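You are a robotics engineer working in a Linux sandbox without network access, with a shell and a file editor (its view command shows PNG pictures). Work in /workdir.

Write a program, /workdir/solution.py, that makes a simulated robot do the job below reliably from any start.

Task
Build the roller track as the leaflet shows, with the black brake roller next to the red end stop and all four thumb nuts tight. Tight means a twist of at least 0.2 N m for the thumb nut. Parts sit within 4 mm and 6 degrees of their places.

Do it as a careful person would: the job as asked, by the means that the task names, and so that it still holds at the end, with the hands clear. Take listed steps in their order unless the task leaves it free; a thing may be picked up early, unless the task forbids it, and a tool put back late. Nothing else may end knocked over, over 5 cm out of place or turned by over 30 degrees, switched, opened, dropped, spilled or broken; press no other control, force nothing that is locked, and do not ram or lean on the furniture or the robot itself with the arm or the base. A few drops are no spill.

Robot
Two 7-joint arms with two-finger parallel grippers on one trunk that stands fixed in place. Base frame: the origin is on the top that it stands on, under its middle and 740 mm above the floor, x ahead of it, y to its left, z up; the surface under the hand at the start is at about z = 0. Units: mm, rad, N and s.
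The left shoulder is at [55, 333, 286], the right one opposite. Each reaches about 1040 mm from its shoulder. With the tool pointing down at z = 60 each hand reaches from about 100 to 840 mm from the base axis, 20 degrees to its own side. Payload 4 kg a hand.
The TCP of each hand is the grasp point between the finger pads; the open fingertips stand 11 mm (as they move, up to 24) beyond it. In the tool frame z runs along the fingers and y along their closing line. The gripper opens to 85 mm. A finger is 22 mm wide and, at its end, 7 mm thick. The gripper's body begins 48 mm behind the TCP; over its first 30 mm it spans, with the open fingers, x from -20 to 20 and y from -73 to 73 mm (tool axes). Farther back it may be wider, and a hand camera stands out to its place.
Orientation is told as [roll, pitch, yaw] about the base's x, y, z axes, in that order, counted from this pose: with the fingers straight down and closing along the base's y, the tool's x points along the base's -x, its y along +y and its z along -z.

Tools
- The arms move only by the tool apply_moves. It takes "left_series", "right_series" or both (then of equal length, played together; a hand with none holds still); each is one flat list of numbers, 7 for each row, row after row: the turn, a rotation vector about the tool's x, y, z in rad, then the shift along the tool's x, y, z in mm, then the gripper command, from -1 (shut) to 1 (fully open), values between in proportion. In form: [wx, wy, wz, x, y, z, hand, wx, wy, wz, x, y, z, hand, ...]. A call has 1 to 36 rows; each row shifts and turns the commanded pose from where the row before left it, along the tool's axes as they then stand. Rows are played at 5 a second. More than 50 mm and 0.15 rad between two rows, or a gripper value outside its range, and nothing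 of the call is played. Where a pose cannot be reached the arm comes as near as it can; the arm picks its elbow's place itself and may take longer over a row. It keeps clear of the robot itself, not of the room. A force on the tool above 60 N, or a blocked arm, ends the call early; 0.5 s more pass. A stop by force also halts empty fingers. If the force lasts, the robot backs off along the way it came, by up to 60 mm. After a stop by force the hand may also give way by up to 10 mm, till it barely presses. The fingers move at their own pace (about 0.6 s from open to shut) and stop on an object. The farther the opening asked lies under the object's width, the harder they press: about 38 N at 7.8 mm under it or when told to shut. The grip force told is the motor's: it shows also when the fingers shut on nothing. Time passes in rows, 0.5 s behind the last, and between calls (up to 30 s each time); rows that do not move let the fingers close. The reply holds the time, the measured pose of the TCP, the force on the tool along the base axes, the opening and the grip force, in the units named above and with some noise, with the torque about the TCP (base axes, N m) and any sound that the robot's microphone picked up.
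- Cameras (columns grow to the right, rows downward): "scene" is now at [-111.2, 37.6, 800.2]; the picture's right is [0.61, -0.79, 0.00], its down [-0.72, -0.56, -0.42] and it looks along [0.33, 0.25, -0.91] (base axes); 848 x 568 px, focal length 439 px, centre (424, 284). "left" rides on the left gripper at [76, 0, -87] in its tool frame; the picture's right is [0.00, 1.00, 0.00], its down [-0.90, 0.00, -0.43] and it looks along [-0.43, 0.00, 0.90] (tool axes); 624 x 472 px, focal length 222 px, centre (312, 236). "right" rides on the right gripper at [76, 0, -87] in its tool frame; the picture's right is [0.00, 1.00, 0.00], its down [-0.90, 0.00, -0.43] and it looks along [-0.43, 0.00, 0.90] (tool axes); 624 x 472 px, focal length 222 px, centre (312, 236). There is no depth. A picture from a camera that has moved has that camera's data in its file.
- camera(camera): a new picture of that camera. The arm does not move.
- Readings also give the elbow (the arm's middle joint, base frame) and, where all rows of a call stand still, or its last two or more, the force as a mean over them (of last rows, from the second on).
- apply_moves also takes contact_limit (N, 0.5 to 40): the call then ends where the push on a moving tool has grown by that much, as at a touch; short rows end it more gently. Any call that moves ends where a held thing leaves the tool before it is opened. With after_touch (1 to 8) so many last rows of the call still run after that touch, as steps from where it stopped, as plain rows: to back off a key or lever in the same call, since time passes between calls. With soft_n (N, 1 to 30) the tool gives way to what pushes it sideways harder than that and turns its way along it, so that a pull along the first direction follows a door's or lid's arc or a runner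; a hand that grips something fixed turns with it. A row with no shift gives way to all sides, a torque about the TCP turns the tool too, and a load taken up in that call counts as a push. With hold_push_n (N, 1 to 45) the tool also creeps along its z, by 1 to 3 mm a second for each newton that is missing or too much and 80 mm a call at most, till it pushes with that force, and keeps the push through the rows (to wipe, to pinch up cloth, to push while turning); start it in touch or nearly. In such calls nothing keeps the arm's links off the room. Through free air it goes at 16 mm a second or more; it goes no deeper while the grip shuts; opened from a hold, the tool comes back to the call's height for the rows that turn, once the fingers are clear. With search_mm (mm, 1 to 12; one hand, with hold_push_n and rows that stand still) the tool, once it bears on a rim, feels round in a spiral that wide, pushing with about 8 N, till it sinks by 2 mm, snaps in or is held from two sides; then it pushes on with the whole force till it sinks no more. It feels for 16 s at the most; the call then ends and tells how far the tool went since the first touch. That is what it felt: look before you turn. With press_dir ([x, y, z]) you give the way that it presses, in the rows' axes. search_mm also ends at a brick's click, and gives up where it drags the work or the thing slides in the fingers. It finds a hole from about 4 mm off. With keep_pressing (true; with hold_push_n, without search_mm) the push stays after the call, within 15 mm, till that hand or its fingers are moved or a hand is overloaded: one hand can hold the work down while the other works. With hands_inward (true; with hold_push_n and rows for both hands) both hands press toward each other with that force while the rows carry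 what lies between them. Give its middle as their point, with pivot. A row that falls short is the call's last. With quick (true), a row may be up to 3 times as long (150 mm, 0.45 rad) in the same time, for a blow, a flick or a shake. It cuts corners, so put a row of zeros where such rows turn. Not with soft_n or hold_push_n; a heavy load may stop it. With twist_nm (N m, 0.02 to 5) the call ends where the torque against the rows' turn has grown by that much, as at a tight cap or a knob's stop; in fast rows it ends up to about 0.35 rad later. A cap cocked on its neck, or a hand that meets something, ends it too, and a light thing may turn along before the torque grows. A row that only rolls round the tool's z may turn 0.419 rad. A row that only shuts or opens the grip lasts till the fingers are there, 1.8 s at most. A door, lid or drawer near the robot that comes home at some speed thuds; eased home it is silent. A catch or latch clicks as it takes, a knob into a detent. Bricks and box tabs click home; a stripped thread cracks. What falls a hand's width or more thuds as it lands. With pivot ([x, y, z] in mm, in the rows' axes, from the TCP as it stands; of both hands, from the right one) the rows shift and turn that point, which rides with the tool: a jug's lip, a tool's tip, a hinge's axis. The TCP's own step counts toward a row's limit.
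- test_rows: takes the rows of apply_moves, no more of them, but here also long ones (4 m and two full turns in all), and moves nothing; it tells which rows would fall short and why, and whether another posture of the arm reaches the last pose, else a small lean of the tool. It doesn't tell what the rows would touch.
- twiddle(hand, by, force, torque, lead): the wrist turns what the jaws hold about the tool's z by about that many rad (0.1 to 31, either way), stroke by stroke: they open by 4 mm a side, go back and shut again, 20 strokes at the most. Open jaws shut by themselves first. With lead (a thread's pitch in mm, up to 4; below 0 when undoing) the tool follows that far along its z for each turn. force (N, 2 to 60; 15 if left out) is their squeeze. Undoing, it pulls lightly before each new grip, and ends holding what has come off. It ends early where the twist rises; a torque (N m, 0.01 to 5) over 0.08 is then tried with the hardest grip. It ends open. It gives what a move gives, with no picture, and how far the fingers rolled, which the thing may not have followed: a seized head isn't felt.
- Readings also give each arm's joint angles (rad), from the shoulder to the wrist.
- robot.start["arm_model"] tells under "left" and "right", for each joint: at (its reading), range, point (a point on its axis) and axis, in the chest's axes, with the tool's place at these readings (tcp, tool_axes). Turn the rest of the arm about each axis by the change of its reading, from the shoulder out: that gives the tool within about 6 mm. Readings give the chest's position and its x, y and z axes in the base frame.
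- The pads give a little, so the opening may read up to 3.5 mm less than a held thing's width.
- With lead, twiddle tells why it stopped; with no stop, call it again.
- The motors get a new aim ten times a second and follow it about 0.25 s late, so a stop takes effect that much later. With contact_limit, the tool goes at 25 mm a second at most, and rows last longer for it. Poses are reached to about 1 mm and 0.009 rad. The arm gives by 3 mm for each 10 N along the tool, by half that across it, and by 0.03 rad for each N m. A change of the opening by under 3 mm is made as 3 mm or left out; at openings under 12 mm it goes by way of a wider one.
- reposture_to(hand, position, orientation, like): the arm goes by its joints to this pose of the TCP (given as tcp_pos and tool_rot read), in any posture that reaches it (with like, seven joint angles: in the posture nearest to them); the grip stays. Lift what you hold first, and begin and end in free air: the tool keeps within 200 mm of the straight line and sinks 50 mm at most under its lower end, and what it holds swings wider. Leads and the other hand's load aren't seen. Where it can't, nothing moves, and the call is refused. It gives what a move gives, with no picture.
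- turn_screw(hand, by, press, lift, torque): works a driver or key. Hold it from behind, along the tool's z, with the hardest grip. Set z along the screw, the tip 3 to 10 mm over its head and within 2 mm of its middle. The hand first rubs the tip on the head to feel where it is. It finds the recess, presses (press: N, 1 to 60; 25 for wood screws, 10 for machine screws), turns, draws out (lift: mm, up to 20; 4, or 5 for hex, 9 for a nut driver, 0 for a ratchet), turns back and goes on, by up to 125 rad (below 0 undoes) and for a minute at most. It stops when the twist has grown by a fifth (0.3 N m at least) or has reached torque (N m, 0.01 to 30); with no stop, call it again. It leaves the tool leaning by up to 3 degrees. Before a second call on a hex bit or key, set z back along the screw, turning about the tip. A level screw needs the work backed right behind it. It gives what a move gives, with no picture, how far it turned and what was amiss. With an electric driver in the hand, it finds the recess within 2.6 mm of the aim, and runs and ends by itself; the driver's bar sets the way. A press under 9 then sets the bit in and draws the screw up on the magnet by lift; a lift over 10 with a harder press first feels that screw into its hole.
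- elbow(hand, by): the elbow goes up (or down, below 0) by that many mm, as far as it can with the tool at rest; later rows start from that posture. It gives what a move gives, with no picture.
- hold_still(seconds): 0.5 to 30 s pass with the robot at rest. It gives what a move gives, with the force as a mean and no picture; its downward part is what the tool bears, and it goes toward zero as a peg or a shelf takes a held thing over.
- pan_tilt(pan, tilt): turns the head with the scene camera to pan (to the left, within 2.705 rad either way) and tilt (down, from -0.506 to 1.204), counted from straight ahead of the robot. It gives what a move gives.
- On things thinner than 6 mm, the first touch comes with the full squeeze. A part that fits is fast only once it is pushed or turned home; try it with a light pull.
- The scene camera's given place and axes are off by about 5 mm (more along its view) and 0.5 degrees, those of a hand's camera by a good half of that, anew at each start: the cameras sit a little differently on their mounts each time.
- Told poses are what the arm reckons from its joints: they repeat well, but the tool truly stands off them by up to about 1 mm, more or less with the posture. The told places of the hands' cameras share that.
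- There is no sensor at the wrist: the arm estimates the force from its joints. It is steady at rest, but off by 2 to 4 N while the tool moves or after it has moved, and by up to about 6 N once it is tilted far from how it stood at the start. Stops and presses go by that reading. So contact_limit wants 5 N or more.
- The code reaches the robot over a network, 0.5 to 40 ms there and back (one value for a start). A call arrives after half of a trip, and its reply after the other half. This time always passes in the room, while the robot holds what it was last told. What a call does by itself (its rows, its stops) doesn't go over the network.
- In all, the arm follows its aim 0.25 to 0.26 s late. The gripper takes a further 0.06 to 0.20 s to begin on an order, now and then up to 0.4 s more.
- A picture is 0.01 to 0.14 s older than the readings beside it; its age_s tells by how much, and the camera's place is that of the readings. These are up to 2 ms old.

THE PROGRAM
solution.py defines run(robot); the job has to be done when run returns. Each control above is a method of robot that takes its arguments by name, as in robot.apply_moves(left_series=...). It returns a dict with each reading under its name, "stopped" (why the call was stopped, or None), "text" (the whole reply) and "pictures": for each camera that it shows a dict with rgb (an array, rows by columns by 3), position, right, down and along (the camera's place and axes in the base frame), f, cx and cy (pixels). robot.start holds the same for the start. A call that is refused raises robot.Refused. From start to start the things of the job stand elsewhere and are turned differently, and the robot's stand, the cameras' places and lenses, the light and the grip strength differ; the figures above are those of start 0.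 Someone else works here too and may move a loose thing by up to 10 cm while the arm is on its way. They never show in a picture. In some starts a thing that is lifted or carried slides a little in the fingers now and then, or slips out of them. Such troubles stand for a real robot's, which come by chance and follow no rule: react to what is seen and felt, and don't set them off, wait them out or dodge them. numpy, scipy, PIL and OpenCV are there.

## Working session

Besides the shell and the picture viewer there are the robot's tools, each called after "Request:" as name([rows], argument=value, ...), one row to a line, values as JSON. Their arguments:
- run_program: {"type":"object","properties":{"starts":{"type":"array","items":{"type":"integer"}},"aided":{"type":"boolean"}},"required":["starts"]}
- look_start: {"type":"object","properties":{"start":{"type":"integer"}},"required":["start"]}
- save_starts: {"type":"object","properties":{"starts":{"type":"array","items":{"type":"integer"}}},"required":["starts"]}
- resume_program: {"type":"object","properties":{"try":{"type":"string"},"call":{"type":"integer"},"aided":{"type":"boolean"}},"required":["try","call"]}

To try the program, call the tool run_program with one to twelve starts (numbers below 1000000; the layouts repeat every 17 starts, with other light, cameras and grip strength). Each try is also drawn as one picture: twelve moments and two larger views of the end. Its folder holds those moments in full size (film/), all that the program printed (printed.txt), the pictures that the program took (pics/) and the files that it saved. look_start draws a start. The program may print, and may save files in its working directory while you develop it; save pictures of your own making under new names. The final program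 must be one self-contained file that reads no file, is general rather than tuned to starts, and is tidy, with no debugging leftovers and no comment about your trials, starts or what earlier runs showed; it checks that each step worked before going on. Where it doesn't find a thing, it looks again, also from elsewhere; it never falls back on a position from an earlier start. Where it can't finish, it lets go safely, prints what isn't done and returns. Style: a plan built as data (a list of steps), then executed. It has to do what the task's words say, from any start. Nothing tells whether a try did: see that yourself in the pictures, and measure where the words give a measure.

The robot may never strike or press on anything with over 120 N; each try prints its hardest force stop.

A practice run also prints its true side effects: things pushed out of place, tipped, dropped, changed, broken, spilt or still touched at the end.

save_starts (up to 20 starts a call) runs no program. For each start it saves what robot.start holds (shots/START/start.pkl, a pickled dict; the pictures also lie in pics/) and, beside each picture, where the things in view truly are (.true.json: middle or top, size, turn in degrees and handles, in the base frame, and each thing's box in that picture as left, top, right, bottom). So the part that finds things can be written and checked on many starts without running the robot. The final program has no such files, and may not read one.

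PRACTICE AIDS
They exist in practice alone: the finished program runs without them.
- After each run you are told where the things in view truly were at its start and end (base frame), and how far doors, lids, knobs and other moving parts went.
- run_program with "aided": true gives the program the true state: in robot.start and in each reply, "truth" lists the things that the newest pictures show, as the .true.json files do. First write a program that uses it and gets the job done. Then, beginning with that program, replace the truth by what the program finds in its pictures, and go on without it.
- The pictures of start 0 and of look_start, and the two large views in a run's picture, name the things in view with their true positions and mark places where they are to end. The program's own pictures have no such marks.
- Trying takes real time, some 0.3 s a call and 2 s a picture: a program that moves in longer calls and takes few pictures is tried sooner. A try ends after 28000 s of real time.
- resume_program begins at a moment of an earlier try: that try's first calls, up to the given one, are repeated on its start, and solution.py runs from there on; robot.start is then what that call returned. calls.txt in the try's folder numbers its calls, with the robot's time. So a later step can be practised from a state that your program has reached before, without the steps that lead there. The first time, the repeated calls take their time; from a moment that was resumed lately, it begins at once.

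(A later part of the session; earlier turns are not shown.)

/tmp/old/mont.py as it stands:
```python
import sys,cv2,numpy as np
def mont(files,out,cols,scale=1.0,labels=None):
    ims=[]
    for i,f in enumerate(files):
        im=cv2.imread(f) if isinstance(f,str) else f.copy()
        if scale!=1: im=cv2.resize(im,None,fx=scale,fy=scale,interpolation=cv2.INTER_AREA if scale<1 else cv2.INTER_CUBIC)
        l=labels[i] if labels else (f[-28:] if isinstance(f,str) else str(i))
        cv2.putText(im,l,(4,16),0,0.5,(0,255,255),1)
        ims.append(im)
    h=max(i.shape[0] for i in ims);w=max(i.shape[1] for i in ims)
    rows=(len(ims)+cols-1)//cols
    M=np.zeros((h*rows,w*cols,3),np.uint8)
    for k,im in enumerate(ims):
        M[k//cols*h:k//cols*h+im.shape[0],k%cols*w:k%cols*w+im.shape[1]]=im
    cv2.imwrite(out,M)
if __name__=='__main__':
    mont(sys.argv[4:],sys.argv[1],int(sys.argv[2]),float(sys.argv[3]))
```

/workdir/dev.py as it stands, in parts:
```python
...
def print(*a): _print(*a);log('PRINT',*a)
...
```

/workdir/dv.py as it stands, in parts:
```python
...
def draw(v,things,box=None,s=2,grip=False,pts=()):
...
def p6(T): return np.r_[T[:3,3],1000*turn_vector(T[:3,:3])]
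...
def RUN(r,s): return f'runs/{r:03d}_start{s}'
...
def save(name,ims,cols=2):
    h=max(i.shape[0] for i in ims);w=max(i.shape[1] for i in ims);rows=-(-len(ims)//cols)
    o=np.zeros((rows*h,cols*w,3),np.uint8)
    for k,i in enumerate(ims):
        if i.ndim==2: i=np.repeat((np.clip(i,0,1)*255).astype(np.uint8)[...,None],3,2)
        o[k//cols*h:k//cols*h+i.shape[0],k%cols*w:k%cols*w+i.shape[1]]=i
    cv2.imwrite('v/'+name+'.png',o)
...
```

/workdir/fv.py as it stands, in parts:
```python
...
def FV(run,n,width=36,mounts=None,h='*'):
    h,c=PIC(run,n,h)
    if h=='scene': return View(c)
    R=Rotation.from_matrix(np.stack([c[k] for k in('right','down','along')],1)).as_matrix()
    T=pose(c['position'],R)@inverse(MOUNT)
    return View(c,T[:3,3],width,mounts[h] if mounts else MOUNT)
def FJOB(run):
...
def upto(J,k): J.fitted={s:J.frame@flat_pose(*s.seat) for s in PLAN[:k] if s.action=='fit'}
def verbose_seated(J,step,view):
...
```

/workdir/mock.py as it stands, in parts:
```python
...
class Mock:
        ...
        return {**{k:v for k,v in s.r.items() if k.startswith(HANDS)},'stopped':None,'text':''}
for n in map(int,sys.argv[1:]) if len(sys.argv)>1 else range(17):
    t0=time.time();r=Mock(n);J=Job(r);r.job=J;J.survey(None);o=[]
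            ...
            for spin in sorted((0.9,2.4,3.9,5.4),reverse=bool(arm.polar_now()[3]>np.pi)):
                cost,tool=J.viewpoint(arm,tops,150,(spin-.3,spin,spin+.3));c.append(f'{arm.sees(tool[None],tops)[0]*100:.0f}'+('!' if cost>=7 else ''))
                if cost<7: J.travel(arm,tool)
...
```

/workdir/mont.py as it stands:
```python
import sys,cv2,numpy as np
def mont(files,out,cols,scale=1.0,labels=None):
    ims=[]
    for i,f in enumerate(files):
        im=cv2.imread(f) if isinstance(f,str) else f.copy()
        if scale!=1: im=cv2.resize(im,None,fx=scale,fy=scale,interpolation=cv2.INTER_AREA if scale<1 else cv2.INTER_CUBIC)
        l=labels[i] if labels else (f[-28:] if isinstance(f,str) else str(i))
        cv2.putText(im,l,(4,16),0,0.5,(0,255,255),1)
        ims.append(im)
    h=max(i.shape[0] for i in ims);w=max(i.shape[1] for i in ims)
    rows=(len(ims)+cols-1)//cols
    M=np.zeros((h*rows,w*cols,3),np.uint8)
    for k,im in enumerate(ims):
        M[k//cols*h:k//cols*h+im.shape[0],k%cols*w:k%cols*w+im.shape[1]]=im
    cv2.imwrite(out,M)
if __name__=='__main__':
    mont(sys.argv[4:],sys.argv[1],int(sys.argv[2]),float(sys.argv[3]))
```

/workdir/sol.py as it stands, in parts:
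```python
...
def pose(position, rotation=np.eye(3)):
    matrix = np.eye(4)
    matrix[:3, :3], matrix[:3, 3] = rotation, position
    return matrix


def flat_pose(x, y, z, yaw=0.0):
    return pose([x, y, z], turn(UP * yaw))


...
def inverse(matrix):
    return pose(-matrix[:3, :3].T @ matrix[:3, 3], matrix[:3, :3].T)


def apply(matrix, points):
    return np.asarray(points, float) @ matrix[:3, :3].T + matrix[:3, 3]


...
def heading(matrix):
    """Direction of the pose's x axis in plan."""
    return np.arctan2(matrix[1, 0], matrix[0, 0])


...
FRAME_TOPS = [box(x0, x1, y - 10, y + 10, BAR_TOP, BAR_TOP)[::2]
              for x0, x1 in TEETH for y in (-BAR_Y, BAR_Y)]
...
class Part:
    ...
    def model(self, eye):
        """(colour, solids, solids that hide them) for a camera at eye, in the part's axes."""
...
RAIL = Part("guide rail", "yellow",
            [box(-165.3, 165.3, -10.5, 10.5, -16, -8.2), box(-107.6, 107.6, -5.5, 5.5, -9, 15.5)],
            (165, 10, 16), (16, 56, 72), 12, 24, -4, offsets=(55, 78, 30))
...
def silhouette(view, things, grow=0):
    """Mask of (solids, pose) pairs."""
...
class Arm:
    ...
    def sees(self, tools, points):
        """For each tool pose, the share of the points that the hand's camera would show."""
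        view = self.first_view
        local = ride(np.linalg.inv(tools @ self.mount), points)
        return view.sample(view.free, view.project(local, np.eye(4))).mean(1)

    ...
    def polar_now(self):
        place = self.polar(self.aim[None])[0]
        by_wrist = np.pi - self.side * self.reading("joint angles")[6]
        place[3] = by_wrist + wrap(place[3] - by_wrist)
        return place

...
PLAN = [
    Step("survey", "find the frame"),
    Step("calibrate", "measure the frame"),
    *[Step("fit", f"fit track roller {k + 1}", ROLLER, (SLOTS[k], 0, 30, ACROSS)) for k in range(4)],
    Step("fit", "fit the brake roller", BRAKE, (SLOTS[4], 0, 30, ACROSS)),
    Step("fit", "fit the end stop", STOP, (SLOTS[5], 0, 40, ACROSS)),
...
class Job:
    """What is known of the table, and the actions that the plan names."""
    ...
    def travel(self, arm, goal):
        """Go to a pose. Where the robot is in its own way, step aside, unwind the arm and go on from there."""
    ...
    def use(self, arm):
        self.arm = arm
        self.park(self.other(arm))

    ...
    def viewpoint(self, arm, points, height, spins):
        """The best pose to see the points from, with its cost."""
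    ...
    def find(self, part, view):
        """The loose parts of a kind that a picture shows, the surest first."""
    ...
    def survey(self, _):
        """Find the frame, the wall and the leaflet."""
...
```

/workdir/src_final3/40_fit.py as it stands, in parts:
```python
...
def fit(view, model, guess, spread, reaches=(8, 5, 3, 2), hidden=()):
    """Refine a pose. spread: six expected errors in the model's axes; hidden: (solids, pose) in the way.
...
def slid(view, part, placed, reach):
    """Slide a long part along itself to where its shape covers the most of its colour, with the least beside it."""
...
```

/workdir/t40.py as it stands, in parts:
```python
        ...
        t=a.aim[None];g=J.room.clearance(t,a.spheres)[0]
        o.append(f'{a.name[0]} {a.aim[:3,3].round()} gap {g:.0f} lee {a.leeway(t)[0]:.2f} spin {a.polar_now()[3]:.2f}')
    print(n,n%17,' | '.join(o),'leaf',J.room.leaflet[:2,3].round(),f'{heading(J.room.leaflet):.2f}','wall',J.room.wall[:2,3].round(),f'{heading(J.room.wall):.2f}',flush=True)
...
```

```bash
cd /workdir && cat > t42.py <<'E'
# start-up sweep: survey + parking + calibration travel, all saved starts
import sys,os
src=open('mock.py').read().split('for n in map')[0]
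exec(src)
ns=list(map(int,sys.argv[1:])) or sorted(map(int,os.listdir('shots')))
for n in ns:
    t0=time.time();r=Mock(n);J=Job(r);r.job=J;o=[]
    try:
        J.survey(None)
        o.append('spin '+' '.join(f'{a.polar_now()[3]:.2f}'+('W' if a.is_wound_up else '') for a in J.arms))
        o.append(f'frame {J.frame[:2,3].round()} {heading(J.frame):.2f} leaf {J.room.leaflet[:2,3].round()} {heading(J.room.leaflet):.2f} wall {J.room.wall[0,3]:.0f}')
        tops=apply(J.frame,np.vstack(FRAME_TOPS))
        for arm in reversed(J.arms):
            J.use(arm);c=[]
            for spin in sorted((0.9,2.4,3.9,5.4),reverse=bool(arm.polar_now()[3]>np.pi)):
                cost,tool=J.viewpoint(arm,tops,150,(spin-.3,spin,spin+.3));c.append(f'{arm.sees(tool[None],tops)[0]*100:.0f}'+('!' if cost>=7 else ''))
                if cost<7: J.travel(arm,tool)
            o.append('cal'+arm.name[0]+'/'.join(c))
    except (Trouble,AssertionError) as e: o.append('TROUBLE '+repr(e))
    print(n%17,n,' '.join(o),f'gap {r.gap:.0f} rep {getattr(r,"rep",0)} {time.time()-t0:.0f}s',flush=True)
E
(python3 t42.py $(seq 2000 2069) > /tmp/su1.txt 2>&1 &) ; (python3 t42.py $(seq 2070 2139) > /tmp/su2.txt 2>&1 &)
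P=runs/068_start1044/pics; python3 mont.py v/a.png 3 0.8 $P/{152,159,161,173,176,180,182,186,188}_left.png
P=runs/068_start1046/pics; python3 mont.py v/b.png 3 0.8 $P/{152,160,163,173,186,197,202,205,208}_left.png
sed -n 138,175p runs/068_start1044/calls.txt | tr '\n' ';'; echo; sed -n 138,195p runs/068_start1046/calls.txt | tr '\n' ';'
```

```text
138 175.7 s apply_moves;139 176.8 s apply_moves;140 177.9 s apply_moves;141 179.0 s apply_moves;142 181.0 s apply_moves;143 182.3 s apply_moves;144 185.2 s apply_moves;145 186.9 s apply_moves;146 187.9 s apply_moves;147 188.0 s camera;148 189.3 s apply_moves;149 189.3 s camera;150 190.8 s apply_moves;151 191.8 s apply_moves;152 192.7 s apply_moves;153 192.7 s camera;154 195.8 s apply_moves;155 195.9 s camera;156 197.3 s test_rows;157 200.5 s apply_moves;158 200.5 s camera;159 201.8 s apply_moves;160 201.8 s camera;161 203.1 s apply_moves;162 205.1 s test_rows;163 205.8 s apply_moves;164 207.6 s apply_moves;165 208.5 s apply_moves;166 208.5 s camera;167 209.7 s apply_moves;168 211.2 s apply_moves;169 211.2 s camera;170 212.0 s apply_moves;171 213.8 s apply_moves;172 215.1 s apply_moves;173 218.0 s apply_moves;174 220.9 s apply_moves;175 222.4 s apply_moves;
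138 184.8 s camera;139 185.8 s apply_moves;140 186.9 s apply_moves;141 188.1 s apply_moves;142 189.9 s apply_moves;143 191.2 s apply_moves;144 207.9 s apply_moves;145 209.1 s apply_moves;146 210.4 s apply_moves;147 210.4 s camera;148 211.4 s apply_moves;149 212.6 s apply_moves;150 213.7 s apply_moves;151 214.8 s apply_moves;152 216.0 s apply_moves;153 217.7 s apply_moves;154 219.0 s apply_moves;155 235.8 s apply_moves;156 236.9 s apply_moves;157 238.2 s apply_moves;158 238.3 s camera;159 239.3 s apply_moves;160 240.4 s apply_moves;161 241.6 s apply_moves;162 242.7 s apply_moves;163 244.4 s apply_moves;164 245.7 s apply_moves;165 262.5 s apply_moves;166 263.6 s apply_moves;167 268.1 s apply_moves;168 268.2 s camera;169 272.6 s apply_moves;170 273.7 s apply_moves;171 274.6 s apply_moves;172 276.1 s apply_moves;173 276.1 s camera;174 279.3 s apply_moves;175 279.4 s camera;176 280.1 s test_rows;177 282.8 s apply_moves;178 282.9 s camera;179 284.4 s apply_moves;180 284.4 s camera;181 285.8 s apply_moves;182 286.5 s test_rows;183 287.7 s apply_moves;184 289.6 s apply_moves;185 290.5 s apply_moves;186 290.6 s camera;187 295.0 s apply_moves;188 295.1 s camera;189 296.1 s apply_moves;190 297.2 s apply_moves;191 298.3 s apply_moves;192 300.6 s apply_moves;193 303.6 s apply_moves;194 305.5 s apply_moves;195 306.6 s apply_moves;
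```

View /workdir/v/a.png

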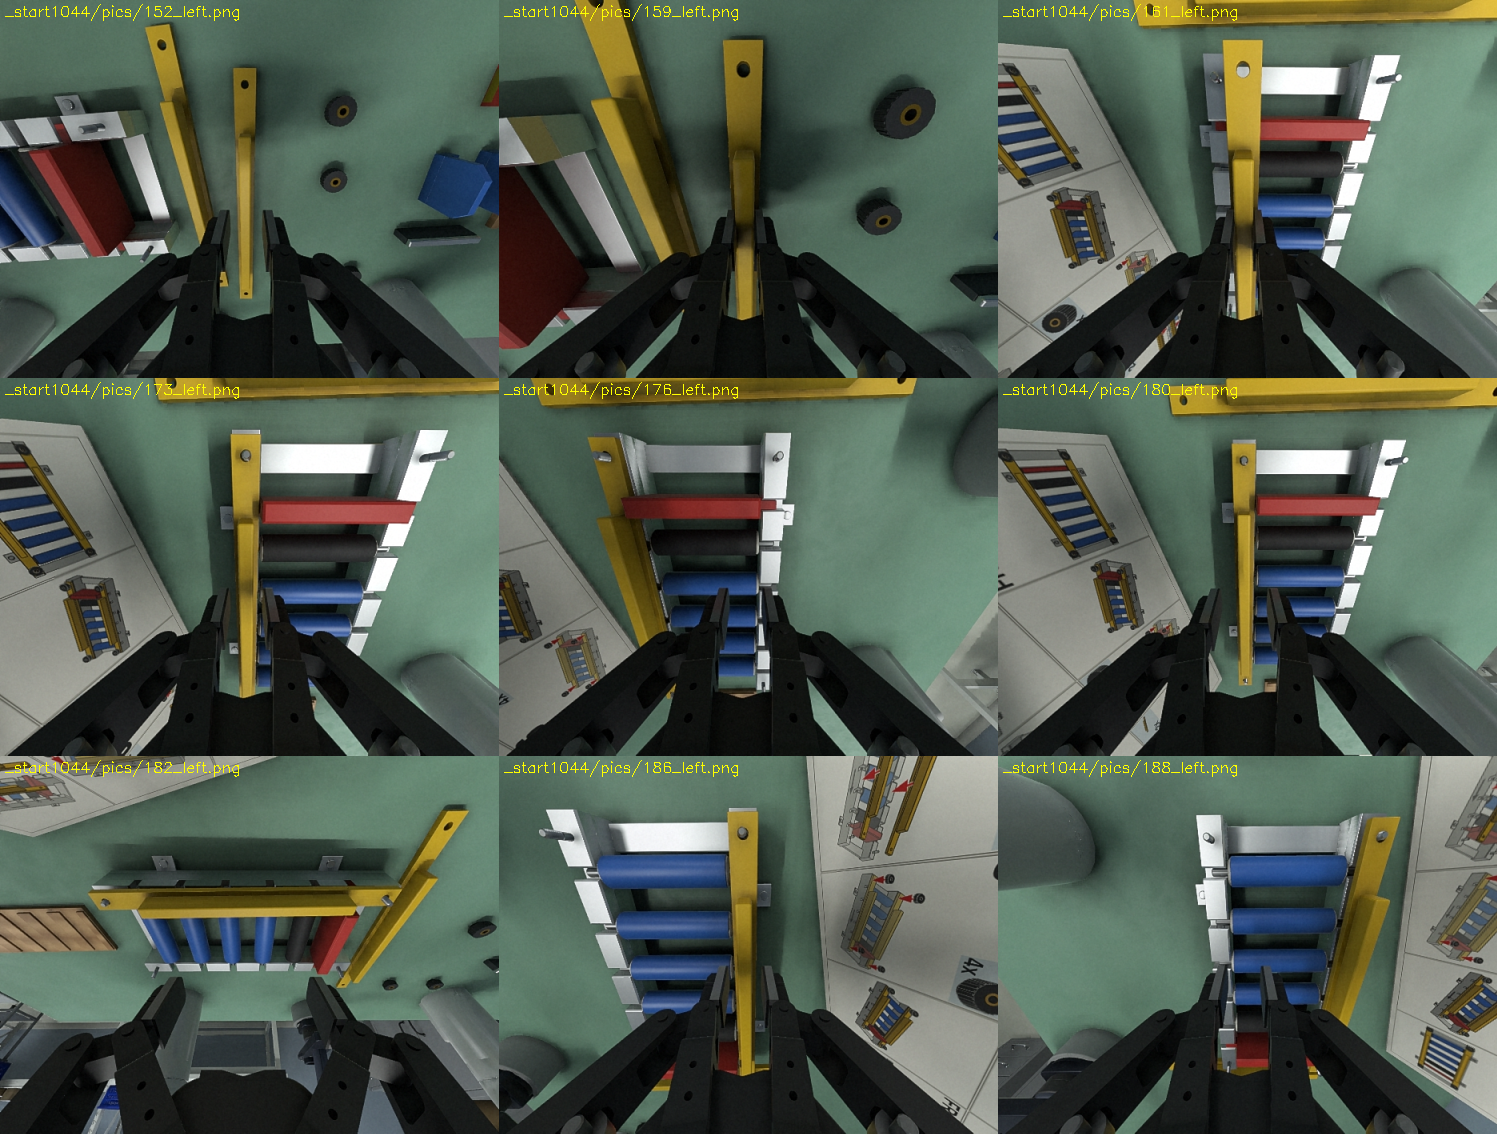

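View /workdir/v/b.png

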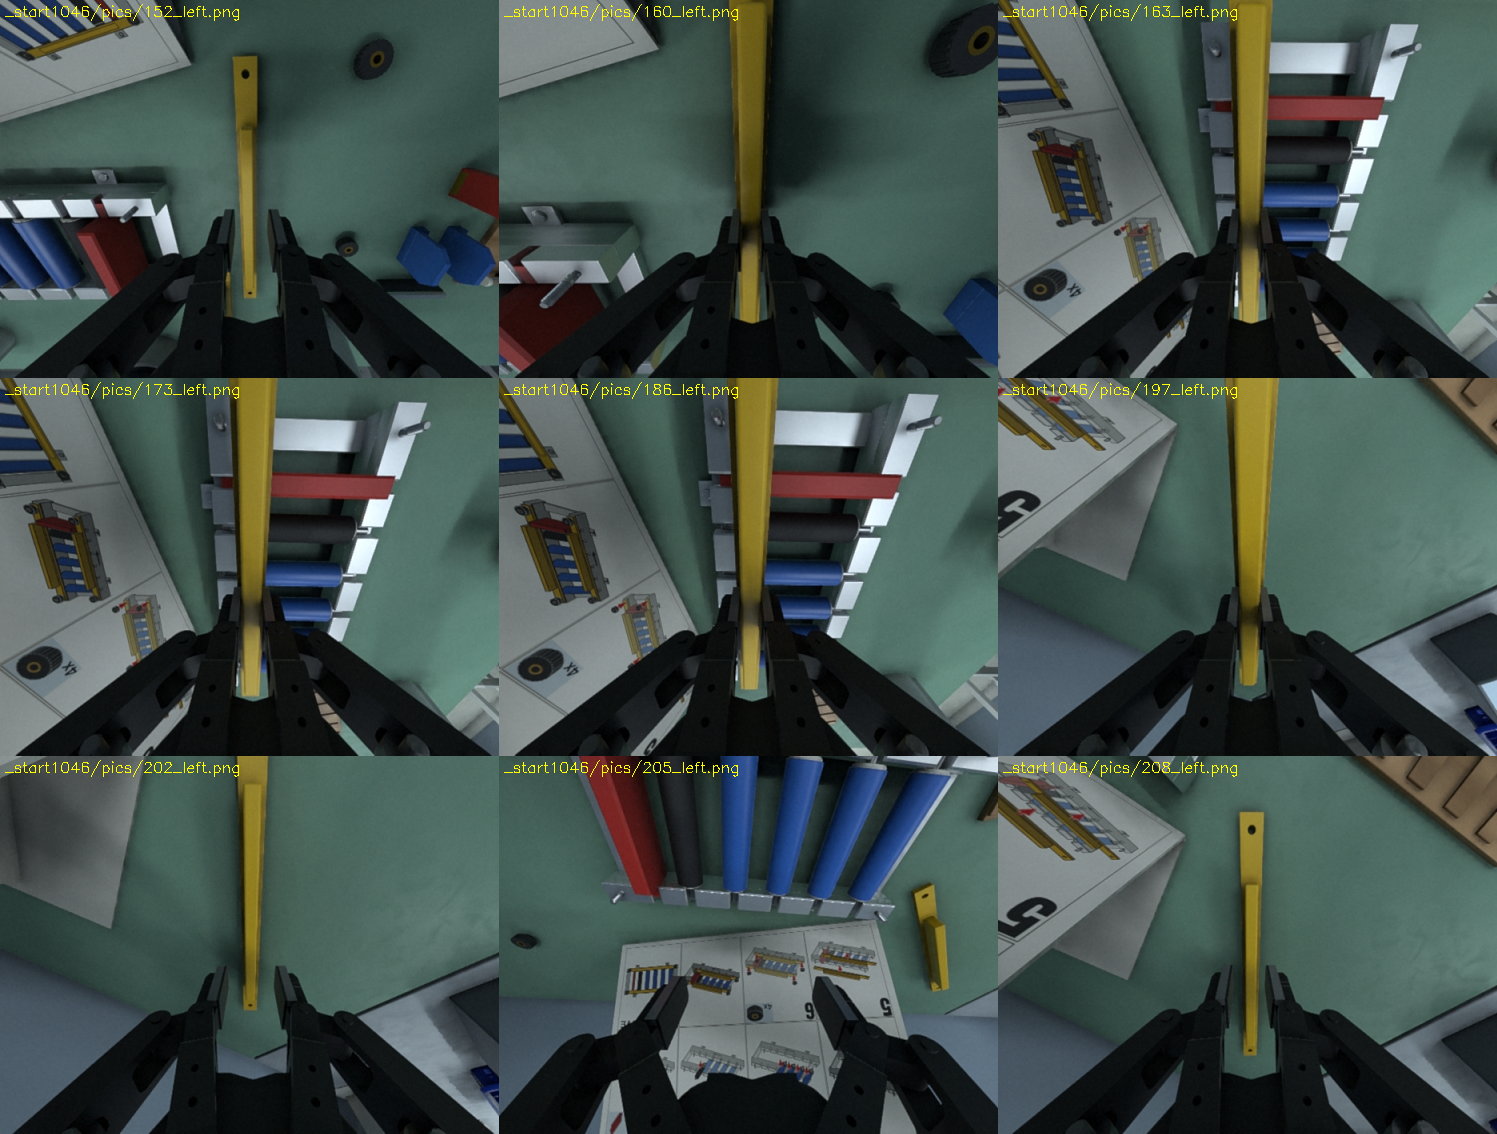

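```bash
cd /workdir && cat src/40_fit.py; cat > t43.py <<'E'
from fv import *
run=RUN(68,1046);J=FJOB(run)
v0=FV(run,152,24,J.mounts);
J.room.bare[:]=1
for p in J.find(RAIL,v0): print('seen',p.pose[:3,3],heading(p.pose),p.quality)
lying=J.find(RAIL,v0)[0].pose
v=FV(run,160,12,J.mounts)
for t in RAIL.turns:
    print('tool in part',p6(inverse(lying@t)@v.tool)[:3])
lying=min((lying@t for t in RAIL.turns),key=lambda l:(inverse(l)@v.tool)[0,3])
b,s=fit(v,RAIL.model,lying,[1.5,0.4,0.3,0.002,0.004,0.003],(5,3,2,2));print('near',s,p6(inverse(lying)@b))
g=slid(v,RAIL,lying,110);print('slid',p6(inverse(lying)@g))
b,s=fit(v,RAIL.model,g,[4,0.4,3,0.003,0.05,0.003],(10,6,3,2));print('wide',s,p6(inverse(lying)@b))
save('a',[draw(v,[(RAIL.solids,lying)]),draw(v,[(RAIL.solids,b)])])
E
python3 t43.py
```

```text
# ---------------------------------------------------------------- fitting outlines

def hulls_of(view, solids, placed, camera=None):
    """For each convex solid in front of the camera: its outline's corners in the model and in pixels."""
    to_camera = inverse(view.camera if camera is None else camera) @ placed
    for solid in solids:
        if apply(to_camera, solid)[:, 2].min() > 15:
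            pixels = view.project(apply(placed, solid), camera)
            order = cv2.convexHull(pixels.astype(np.float32), returnPoints=False)[:, 0]
            yield solid[order], pixels[order]


def silhouette(view, things, grow=0):
    """Mask of (solids, pose) pairs."""
    mask = np.zeros(view.shape, np.float32)
    for solids, placed in things:
        for _, pixels in hulls_of(view, solids, placed):
            cv2.fillConvexPoly(mask, np.round(np.clip(pixels, -9999, 9999) * 8).astype(np.int32), 1, shift=3)
    return cv2.dilate(mask, np.ones((2 * grow + 1,) * 2, np.uint8)) if grow else mask


def outline(view, solids, placed, clear, spacing=3.0):
    """Points along the visible outline of a model, with their outward normals in the picture."""
    hulls = list(hulls_of(view, solids, placed))
    points, normals, owners = [np.zeros((0, 3))], [np.zeros((0, 2))], [np.zeros(0, int)]
    for index, (corners, pixels) in enumerate(hulls):
        sides = np.roll(pixels, -1, 0) - pixels
        lengths = np.hypot(*sides.T) + 1e-9
        marks = np.concatenate([[0], np.cumsum(lengths)])
        at = np.arange(spacing / 2, marks[-1], max(spacing, marks[-1] / 600))
        side = np.searchsorted(marks, at) - 1
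        share = ((at - marks[side]) / lengths[side])[:, None]
        points.append(corners[side] * (1 - share) + np.roll(corners, -1, 0)[side] * share)
        normals.append(sides[side, ::-1] * [1, -1] / lengths[side, None])
        owners.append(np.full(len(at), index))
    points, normals, owners = map(np.concatenate, (points, normals, owners))
    if not len(points):
        return points, normals
    at = view.project(apply(placed, points))
    keep = view.sample(clear, at[None])[0] > 0.99
    keep &= (at > 4).all(1) & (at < np.array(view.shape[::-1]) - 5).all(1)
    for index, (_, pixels) in enumerate(hulls):
        sides = np.roll(pixels, -1, 0) - pixels
        outward = sides[:, ::-1] * [1, -1] / (np.hypot(*sides.T)[:, None] + 1e-9)
        covered = ((at + normals) @ outward.T - (pixels * outward).sum(1)).max(1) < 0
        keep &= ~covered | (owners == index)
    return points[keep], normals[keep]


class Edges:
    """Where the outline of a model was met in one picture."""

    def __init__(self, view, solids, placed, colour, reach, hidden=None):
        clear = view.free if hidden is None else view.free * (1 - hidden)
        clear = cv2.erode(clear, np.ones((5, 5), np.uint8))
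        points, normals = outline(view, solids, placed, clear)
        self.view, self.expected = view, len(points)
        self.points, self.normals, self.targets = points, normals, normals
        if not len(points):
            return
        steps = np.arange(-reach - 2.5, reach + 2.6, 0.5)
        pixels = view.project(apply(placed, points))
        lines = pixels[:, None] + steps[None, :, None] * normals[:, None]
        tint = view.sample(view.smooth, lines)
        slope = view.contrast(colour, tint[:, 4:-6], tint[:, 6:-4])
        member, shown = view.sample(view.colour(colour), lines), view.sample(clear, lines)
        inside, outside = member[:, 1:-9], member[:, 9:-1]
        score = np.sqrt(slope) * inside * (1 - outside * (0.6 if colour == "metal" else 1.0)) * shown[:, 5:-5]
        score *= 1 - 0.4 * (steps[5:-5] / reach) ** 2
        rows, best = np.arange(len(points)), score.argmax(1)
        good = score[rows, best] > 0.9
        last = slope.shape[1] - 2
        for _ in range(2):
            best = np.clip(best, 1, last)
            best = best + np.stack([slope[rows, best + k] for k in (-1, 0, 1)]).argmax(0) - 1
        best = np.clip(best, 1, last)
        left, middle, right = (slope[rows, best + k] for k in (-1, 0, 1))
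        fine = np.clip(0.5 * (left - right) / np.minimum(left - 2 * middle + right, -1e-6), -1, 1)
        found = pixels + (steps[5:-5][best] + 0.5 * fine)[:, None] * normals
        self.points, self.normals, self.targets = points[good], normals[good], found[good]

    def misfit(self, placed, camera=None):
        return ((self.view.project(apply(placed, self.points), camera) - self.targets) * self.normals).sum(1)

    def hits(self, placed, camera=None):
        return int((np.abs(self.misfit(placed, camera)) < 1.0).sum())


def solve(misfit, spread, start, scale, worth=150):
    """Robust least squares for parameters that are expected within spread of zero.

    Neighbouring edge points share their errors, so all together count as worth points at most."""
    x = np.array(start, float) / spread
    for _ in range(5):
        residual = misfit(x * spread)
        slopes = np.stack([misfit((x + 1e-3 * unit) * spread) - residual for unit in np.eye(len(x))], 1) / 1e-3
        weight = worth / max(worth, len(residual)) / (1 + (residual / scale) ** 2) ** 1.5
        x -= np.linalg.solve((slopes.T * weight) @ slopes + np.eye(len(x)), slopes.T @ (weight * residual) + x)
    return x * spread


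def fit(view, model, guess, spread, reaches=(8, 5, 3, 2), hidden=()):
    """Refine a pose. spread: six expected errors in the model's axes; hidden: (solids, pose) in the way.

    Returns the pose, and the share of its visible outline that the pictures bear out."""
    spread = np.maximum(spread, 1e-5)
    layers = [(sight, silhouette(sight, hidden, 1), *layer)
              for sight in view.sights for layer in model(apply(inverse(guess), sight.camera[:3, 3]))]
    step, edges = np.zeros(6), []
    for reach in reaches:
        placed = guess @ nudge(step)
        edges = [Edges(sight, solids, placed, colour, reach, np.maximum(covered, silhouette(sight, [(before, placed)])))
                 for sight, covered, colour, solids, before in layers]
        step = solve(lambda x: np.concatenate([e.misfit(guess @ nudge(x)) for e in edges]), spread, step, reach / 3)
    placed = guess @ nudge(step)
    return placed, sum(e.hits(placed) for e in edges) / (8 + sum(e.expected for e in edges))


def slid(view, part, placed, reach):
    """Slide a long part along itself to where its shape covers the most of its colour, with the least beside it."""
    colour = view.colour(part.colour)
    inside, beside = (colour - 0.5) * view.free, colour * view.free

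    def score(moved):
        _, solids, before = part.model(apply(inverse(moved), view.camera[:3, 3]))[0]
        shape = silhouette(view, [(solids, moved)])
        flanks = silhouette(view, [(solids, moved @ flat_pose(0, side * part.half[1], 0)) for side in (-0.5, 0.5)])
        return np.vdot(shape > silhouette(view, [(before, moved)]), inside) - np.vdot(flanks > shape, beside)

    poses = [placed @ flat_pose(shift, 0, 0) for shift in sorted(np.arange(-reach, reach + 1, 3.0), key=abs)]
    scores = np.array([score(moved) for moved in poses])
    return poses[np.argmax(scores > scores.max() - 0.005 * abs(scores.max()) - 1)]


def filling(view, part, placed, hidden=()):
    """How much of the part's visible shape has its colour."""
    filled, area = 0.0, 3.0
    for sight in view.sights:
        shape = silhouette(sight, [(part.solids, placed)]) * sight.free * (1 - silhouette(sight, hidden))
        colour = sight.colour(part.colour)
        if NUT in (part, part.upright):
            colour = colour - 3 * sight.brass if part is UPSIDE_DOWN else np.maximum(colour, sight.brass)
        filled, area = filled + (shape * colour).sum(), area + shape.sum()
    return float(filled / area)


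def stop_end_votes(views, frame):
    """Above zero if the narrow last tooth is at the frame's +x end."""
    votes = 0.0
    for view in views:
        slope = np.hypot(*[np.linalg.norm(np.gradient(view.smooth, axis=k), axis=2) for k in (0, 1)])
        for x, sign in ((109.8, 1), (-130.2, 1), (-109.8, -1), (130.2, -1)):
            for y in (-BAR_Y, BAR_Y):
                points = apply(frame, grid(x + np.arange(-1.5, 1.6, 0.5), y + np.arange(-6, 7, 2), [BAR_TOP]))
                if view.values(view.free, points).min() > 0.9:
                    votes += sign * (np.log(2 + view.values(slope, points).reshape(7, 7).mean(1).max()) - 2)
    return votes


def calibrate(views, frame, doubt):
    """Find the error of a hand camera's mount together with the frame's pose, which is doubt mm off."""
    spread = np.array([4, 4, 7, 0.006, 0.006, 0.006, doubt, doubt, 0.3, 1e-4, 1e-4, doubt / 200]
                      + [0.3, 0.3, 0.3, 7e-4, 7e-4, 7e-4] * len(views))
    start = [view.camera for view in views]
    x, edges = np.zeros(len(spread)), []

    def cameras(x):
        return [camera @ nudge(x[:6]) @ nudge(x[12 + 6 * i:18 + 6 * i]) for i, camera in enumerate(start)]

    def misfit(x):
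        placed = frame @ nudge(x[6:12])
        return np.concatenate([e.misfit(placed, camera) for e, camera in zip(edges, cameras(x))])

    for reach in (10, 8, 5, 3, 2, 2):
        edges = [Edges(view, FRAME_TOPS, frame @ nudge(x[6:12]), "metal", reach) for view in views]
        x = solve(misfit, spread, x, reach / 3, 200 * len(views))
        for view, camera in zip(views, cameras(x)):
            view.camera = camera
    share = (np.abs(misfit(x)) < 1).sum() / max(1, sum(e.expected for e in edges))
    for view, camera in zip(views, start):
        view.camera = camera
    return nudge(x[:6]), frame @ nudge(x[6:12]), share


seen [ 340.41 -195.95   15.71] 3.1267402971504206 0.9433504028320312
tool in part [-55.21   0.06  20.64]
tool in part [55.21 -0.06 20.64]
near 0.7207207207207207 [ 0.02  0.14  0.06  0.03  1.98 -6.09]
slid [-23.   0.  -0.   0.   0.   0.]
wide 0.9152542372881356 [-22.84   0.26  -0.62   0.08  15.73  -6.5 ]
```

```bash
cd /workdir && cat >> t43.py <<'E'
part=RAIL;view=v
colour = view.colour(part.colour)
inside, beside = (colour - 0.5) * view.free, colour * view.free
def score(moved):
    _, solids, before = part.model(apply(inverse(moved), view.camera[:3, 3]))[0]
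    shape = silhouette(view, [(solids, moved)])
    flanks = silhouette(view, [(solids, moved @ flat_pose(0, side * part.half[1], 0)) for side in (-0.5, 0.5)])
    return np.vdot(shape > silhouette(view, [(before, moved)]), inside), np.vdot(flanks > shape, beside)
for sh in range(-110,111,10):
    g=lying@flat_pose(sh,0,0);b,s=fit(v,RAIL.model,g,[4,0.4,3,0.003,0.05,0.003],(10,6,3,2))
    print(sh,np.round(score(g)),f'{s:.2f}',p6(inverse(lying)@b))
E
python3 t43.py | tail -23; cat /tmp/su1.txt /tmp/su2.txt | wc -l
```

```text
-110 [6414.  504.] 0.92 [-109.41    0.82    0.7     0.38   14.54   -6.49]
-100 [6490.  509.] 0.92 [-99.46   0.76   0.57   0.35  13.57  -6.52]
-90 [6592.  485.] 0.93 [-85.07   0.62   1.45   0.39  -7.99  -7.23]
-80 [6663.  501.] 0.94 [-77.8    0.59   0.65   0.29   7.47  -7.09]
-70 [6659.  507.] 0.94 [-71.06   0.59  -0.22   0.24  20.81  -6.2 ]
-60 [6657.  508.] 0.93 [-59.66   0.48   0.01   0.2   14.04  -6.76]
-50 [6658.  512.] 0.93 [-49.71   0.43  -0.09   0.17  13.65  -6.68]
-40 [6660.  505.] 0.93 [-39.76   0.37  -0.27   0.14  14.95  -6.61]
-30 [6652.  510.] 0.92 [-29.82   0.29  -0.28   0.1   13.77  -6.68]
-20 [6658.  520.] 0.91 [-19.85   0.25  -0.59   0.08  15.21  -6.52]
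-10 [6498.  480.] 0.79 [-9.89  0.19 -0.53  0.05 13.68 -6.46]
0 [5692.  335.] 0.75 [ 0.11  0.18 -0.83  0.05 14.82 -5.89]
10 [4994.  245.] 0.72 [10.05  0.16 -1.26  0.03 16.91 -5.52]
20 [4376.  202.] 0.68 [20.05  0.16 -1.35  0.04 15.98 -4.84]
30 [3842.  145.] 0.65 [30.08  0.2  -0.82  0.08  9.22 -3.93]
40 [3392.  105.] 0.64 [38.07  0.16 -1.08  0.06 10.95 -3.77]
50 [2975.   83.] 0.61 [45.8   0.21 -0.77  0.07  9.67 -3.24]
60 [2627.   65.] 0.51 [57.38  0.18 -0.6   0.09  7.3  -2.89]
70 [2296.   46.] 0.50 [67.23  0.17 -0.58  0.09  5.54 -2.58]
80 [2005.   34.] 0.41 [76.24  0.16 -0.43  0.07  6.84 -2.08]
90 [1724.   22.] 0.32 [87.1   0.11 -0.63  0.04  0.78 -1.83]
100 [1492.   18.] 0.24 [97.45 -0.04 -0.54 -0.04  4.44 -0.58]
110 [1311.   12.] 0.12 [110.01  -0.11  -0.53  -0.06  -4.02   0.16]
86
```

View /workdir/v/a.png

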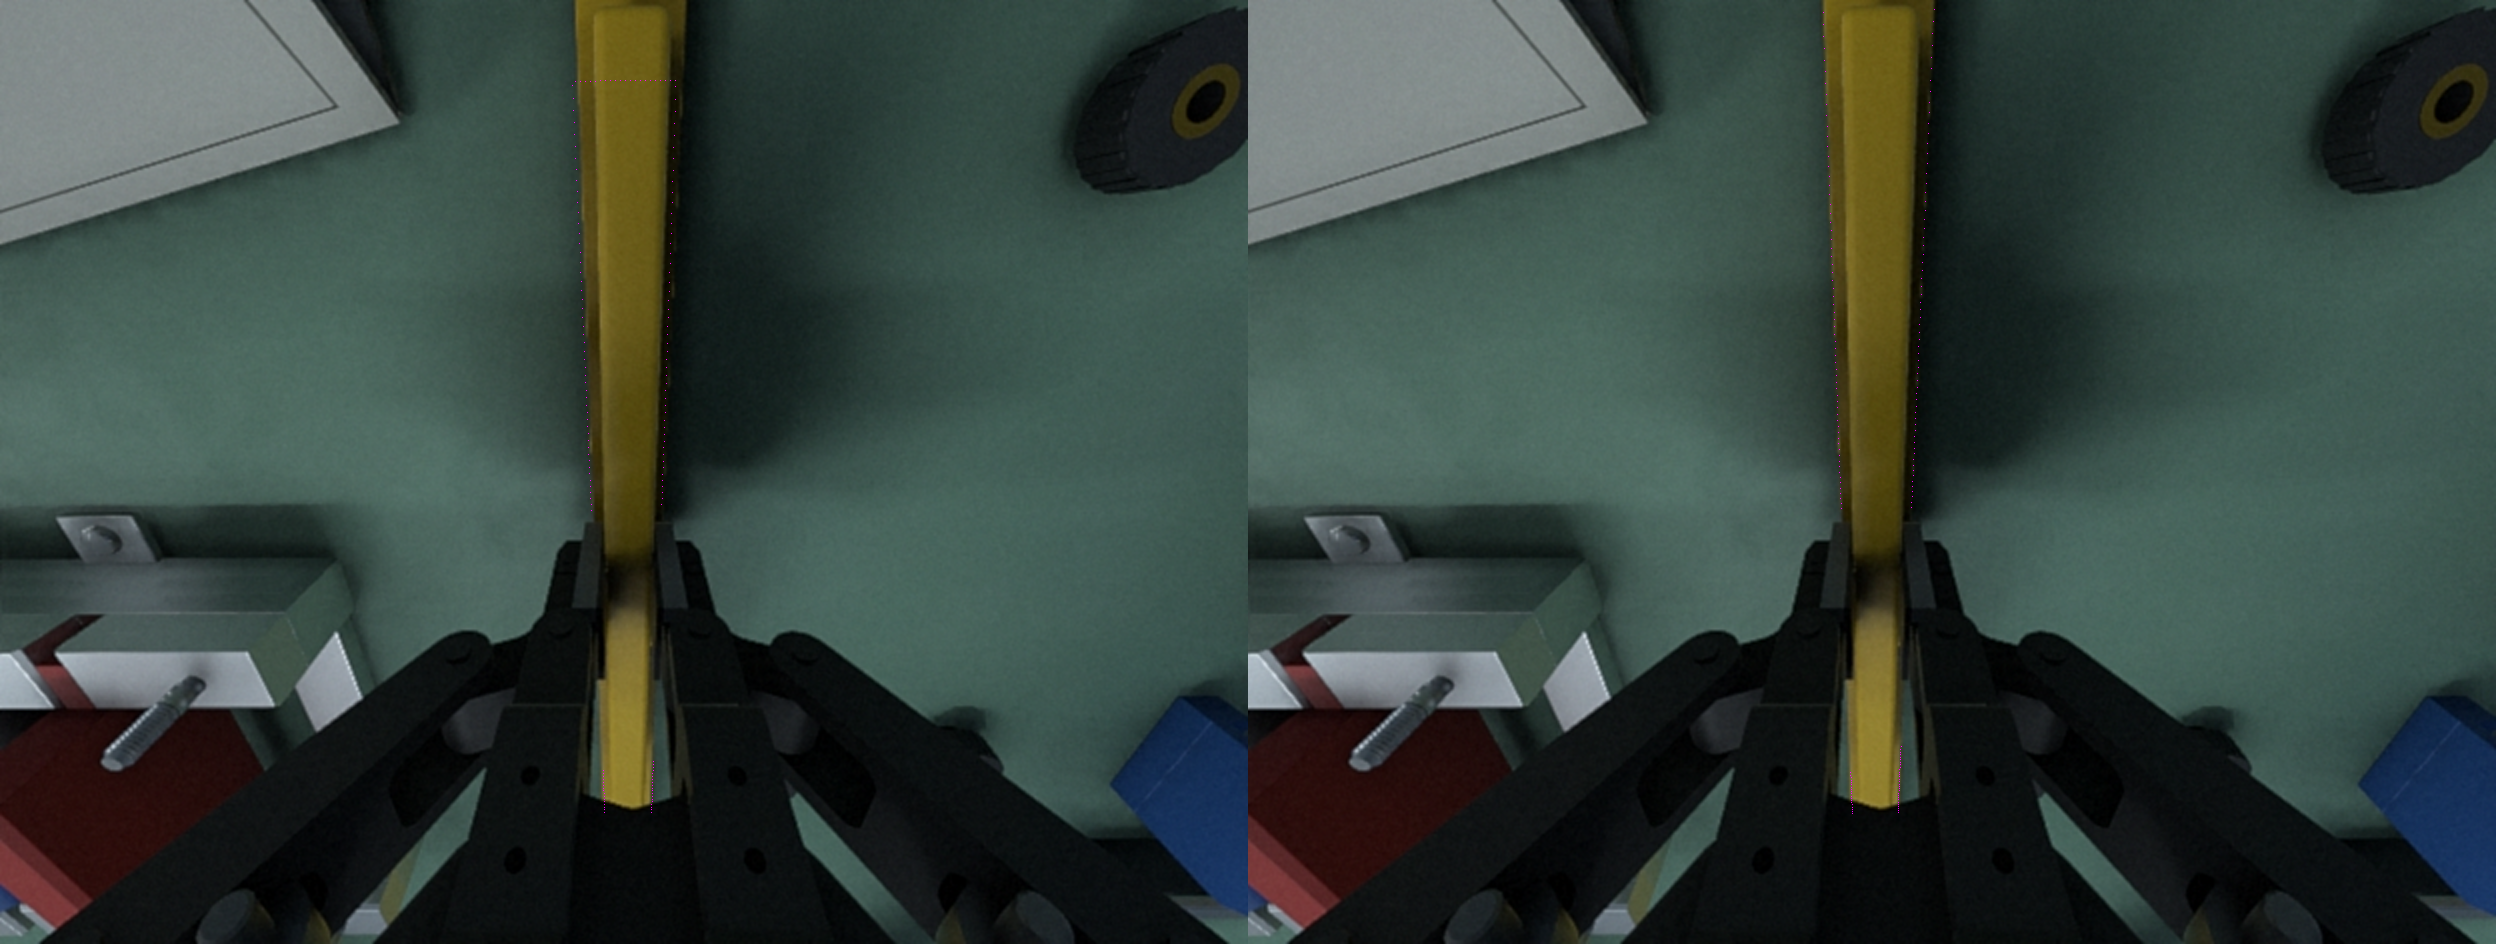

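```bash
cd /workdir && cat > t44.py <<'E'
from fv import *
run=RUN(68,1044);J=FJOB(run);upto(J,8)
st=PLAN[8];print(st.text)
v=FV(run,173,24,J.mounts);v.beside.append(FV(run,176,24,J.mounts))
print(verbose_seated(J,st,v))
v=FV(run,186,24,J.mounts);v.beside.append(FV(run,188,24,J.mounts))
print(verbose_seated(J,st,v))
v=FV(run,207,24,J.mounts);v.beside.append(FV(run,209,24,J.mounts))
print(verbose_seated(J,st,v))
v=FV(run,182,85,J.mounts)
print(verbose_seated(J,st,v))
save('a',[draw(v,[],(90,130,540,260),3)],1)
E
python3 t44.py; sed -n 140,150p runs/068_start1044/calls.txt | tr '\n' ';'; echo; sleep 45; cat /tmp/su1.txt /tmp/su2.txt | wc -l; cat /tmp/su1.txt /tmp/su2.txt | grep -c TROU;  cat /tmp/su1.txt /tmp/su2.txt | grep -E 'TROU|W|!|spin -|spin 6.[3-9]| -0\.[0-9]+W? frame| 6\.[3-9][0-9]W? frame'
```

```text
fit guide rail 1
0.85 [ 0.48  0.87  4.07  0.04 27.33 -0.54] fill 0.93 | 0.85 [ 0.51  0.9   4.05  0.04 27.42 -0.86] -> False
0.94 [ 1.73  0.97  4.55  0.06 23.49 -0.28] fill 0.96 | 0.94 [ 1.78  0.99  4.59  0.05 23.36 -0.12] -> False
0.93 [ 1.12  0.33  0.67  0.07 -2.94  0.92] fill 0.94 | 0.92 [ 1.14  0.37  0.61  0.06 -2.42  1.29] -> True
0.88 [-1.03  0.32  3.31  0.05 11.02  7.44] fill 0.95 | 0.89 [-2.9   0.17  3.08  0.05  2.3  13.75] -> False
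140 177.9 s apply_moves;141 179.0 s apply_moves;142 181.0 s apply_moves;143 182.3 s apply_moves;144 185.2 s apply_moves;145 186.9 s apply_moves;146 187.9 s apply_moves;147 188.0 s camera;148 189.3 s apply_moves;149 189.3 s camera;150 190.8 s apply_moves;
140
0
11 2000 spin -0.04 5.53 frame [300.  76.] -1.57 leaf [496. 196.] 0.03 wall 724 calr100/100/100/96 call100/98/100/96 gap 28 rep 0 1s
3 2009 spin -0.04W 5.52 frame [300.  68.] -1.57 leaf [496.  40.] -0.10 wall 724 calr100/100/100/96 call100/99/100/96 gap 31 rep 1 1s
1 2024 spin 0.66 6.43W frame [ 304. -124.] -1.57 leaf [484. -80.] -0.14 wall 728 calr98/100/100/97 call100/96/100/96 gap 52 rep 1 1s
3 2060 spin -0.12W 5.52 frame [304.  76.] -1.57 leaf [496.  52.] -0.10 wall 724 calr100/100/100/96 call100/98/100/96 gap 28 rep 1 1s
10 2067 spin -0.01 5.73 frame [304.  68.] -1.57 leaf [464. 108.] -0.03 wall 728 calr100/100/100/96 call100/99/100/96 gap 31 rep 0 1s
10 2084 spin -0.05W 5.70 frame [308.  68.] -1.57 leaf [464. 104.] -0.03 wall 732 calr100/100/100/96 call100/99/100/96 gap 30 rep 1 1s
1 2092 spin 0.73 6.18W frame [ 308. -128.] -1.57 leaf [484. -80.] -0.14 wall 744 calr98/100/100/98 call100/100/100/96 gap 53 rep 1 2s
9 2100 spin -0.13W 5.72 frame [300.  72.] -1.57 leaf [452.  56.] 0.21 wall 728 calr100/100/100/96 call100/100/100/96 gap 29 rep 1 1s
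10 2101 spin -0.14W 5.70 frame [308.  72.] -1.57 leaf [464. 108.] -0.03 wall 740 calr100/100/100/96 call100/97/100/96 gap 29 rep 1 1s
11 2102 spin -0.06W 5.45 frame [304.  72.] -1.57 leaf [500. 196.] 0.03 wall 728 calr100/100/100/96 call100/99/100/96 gap 29 rep 1 1s
13 2104 spin 0.06W 5.72 frame [256.  28.] -1.57 leaf [464.  56.] 0.03 wall 680 calr100/97/100/96 call100/100/100/95 gap 36 rep 1 1s
10 2118 spin -0.05W 5.55 frame [308.  76.] -1.57 leaf [468. 104.] -0.03 wall 744 calr100/100/100/96 call100/97/100/96 gap 28 rep 1 1s
3 2128 spin -0.05W 5.72 frame [304.  72.] -1.57 leaf [496.  40.] -0.10 wall 724 calr100/100/100/96 call100/98/100/96 gap 29 rep 1 1s
11 2136 spin -0.12W 5.50 frame [304.  76.] -1.57 leaf [496. 200.] 0.03 wall 736 calr100/100/100/96 call100/97/100/96 gap 28 rep 1 1s
```

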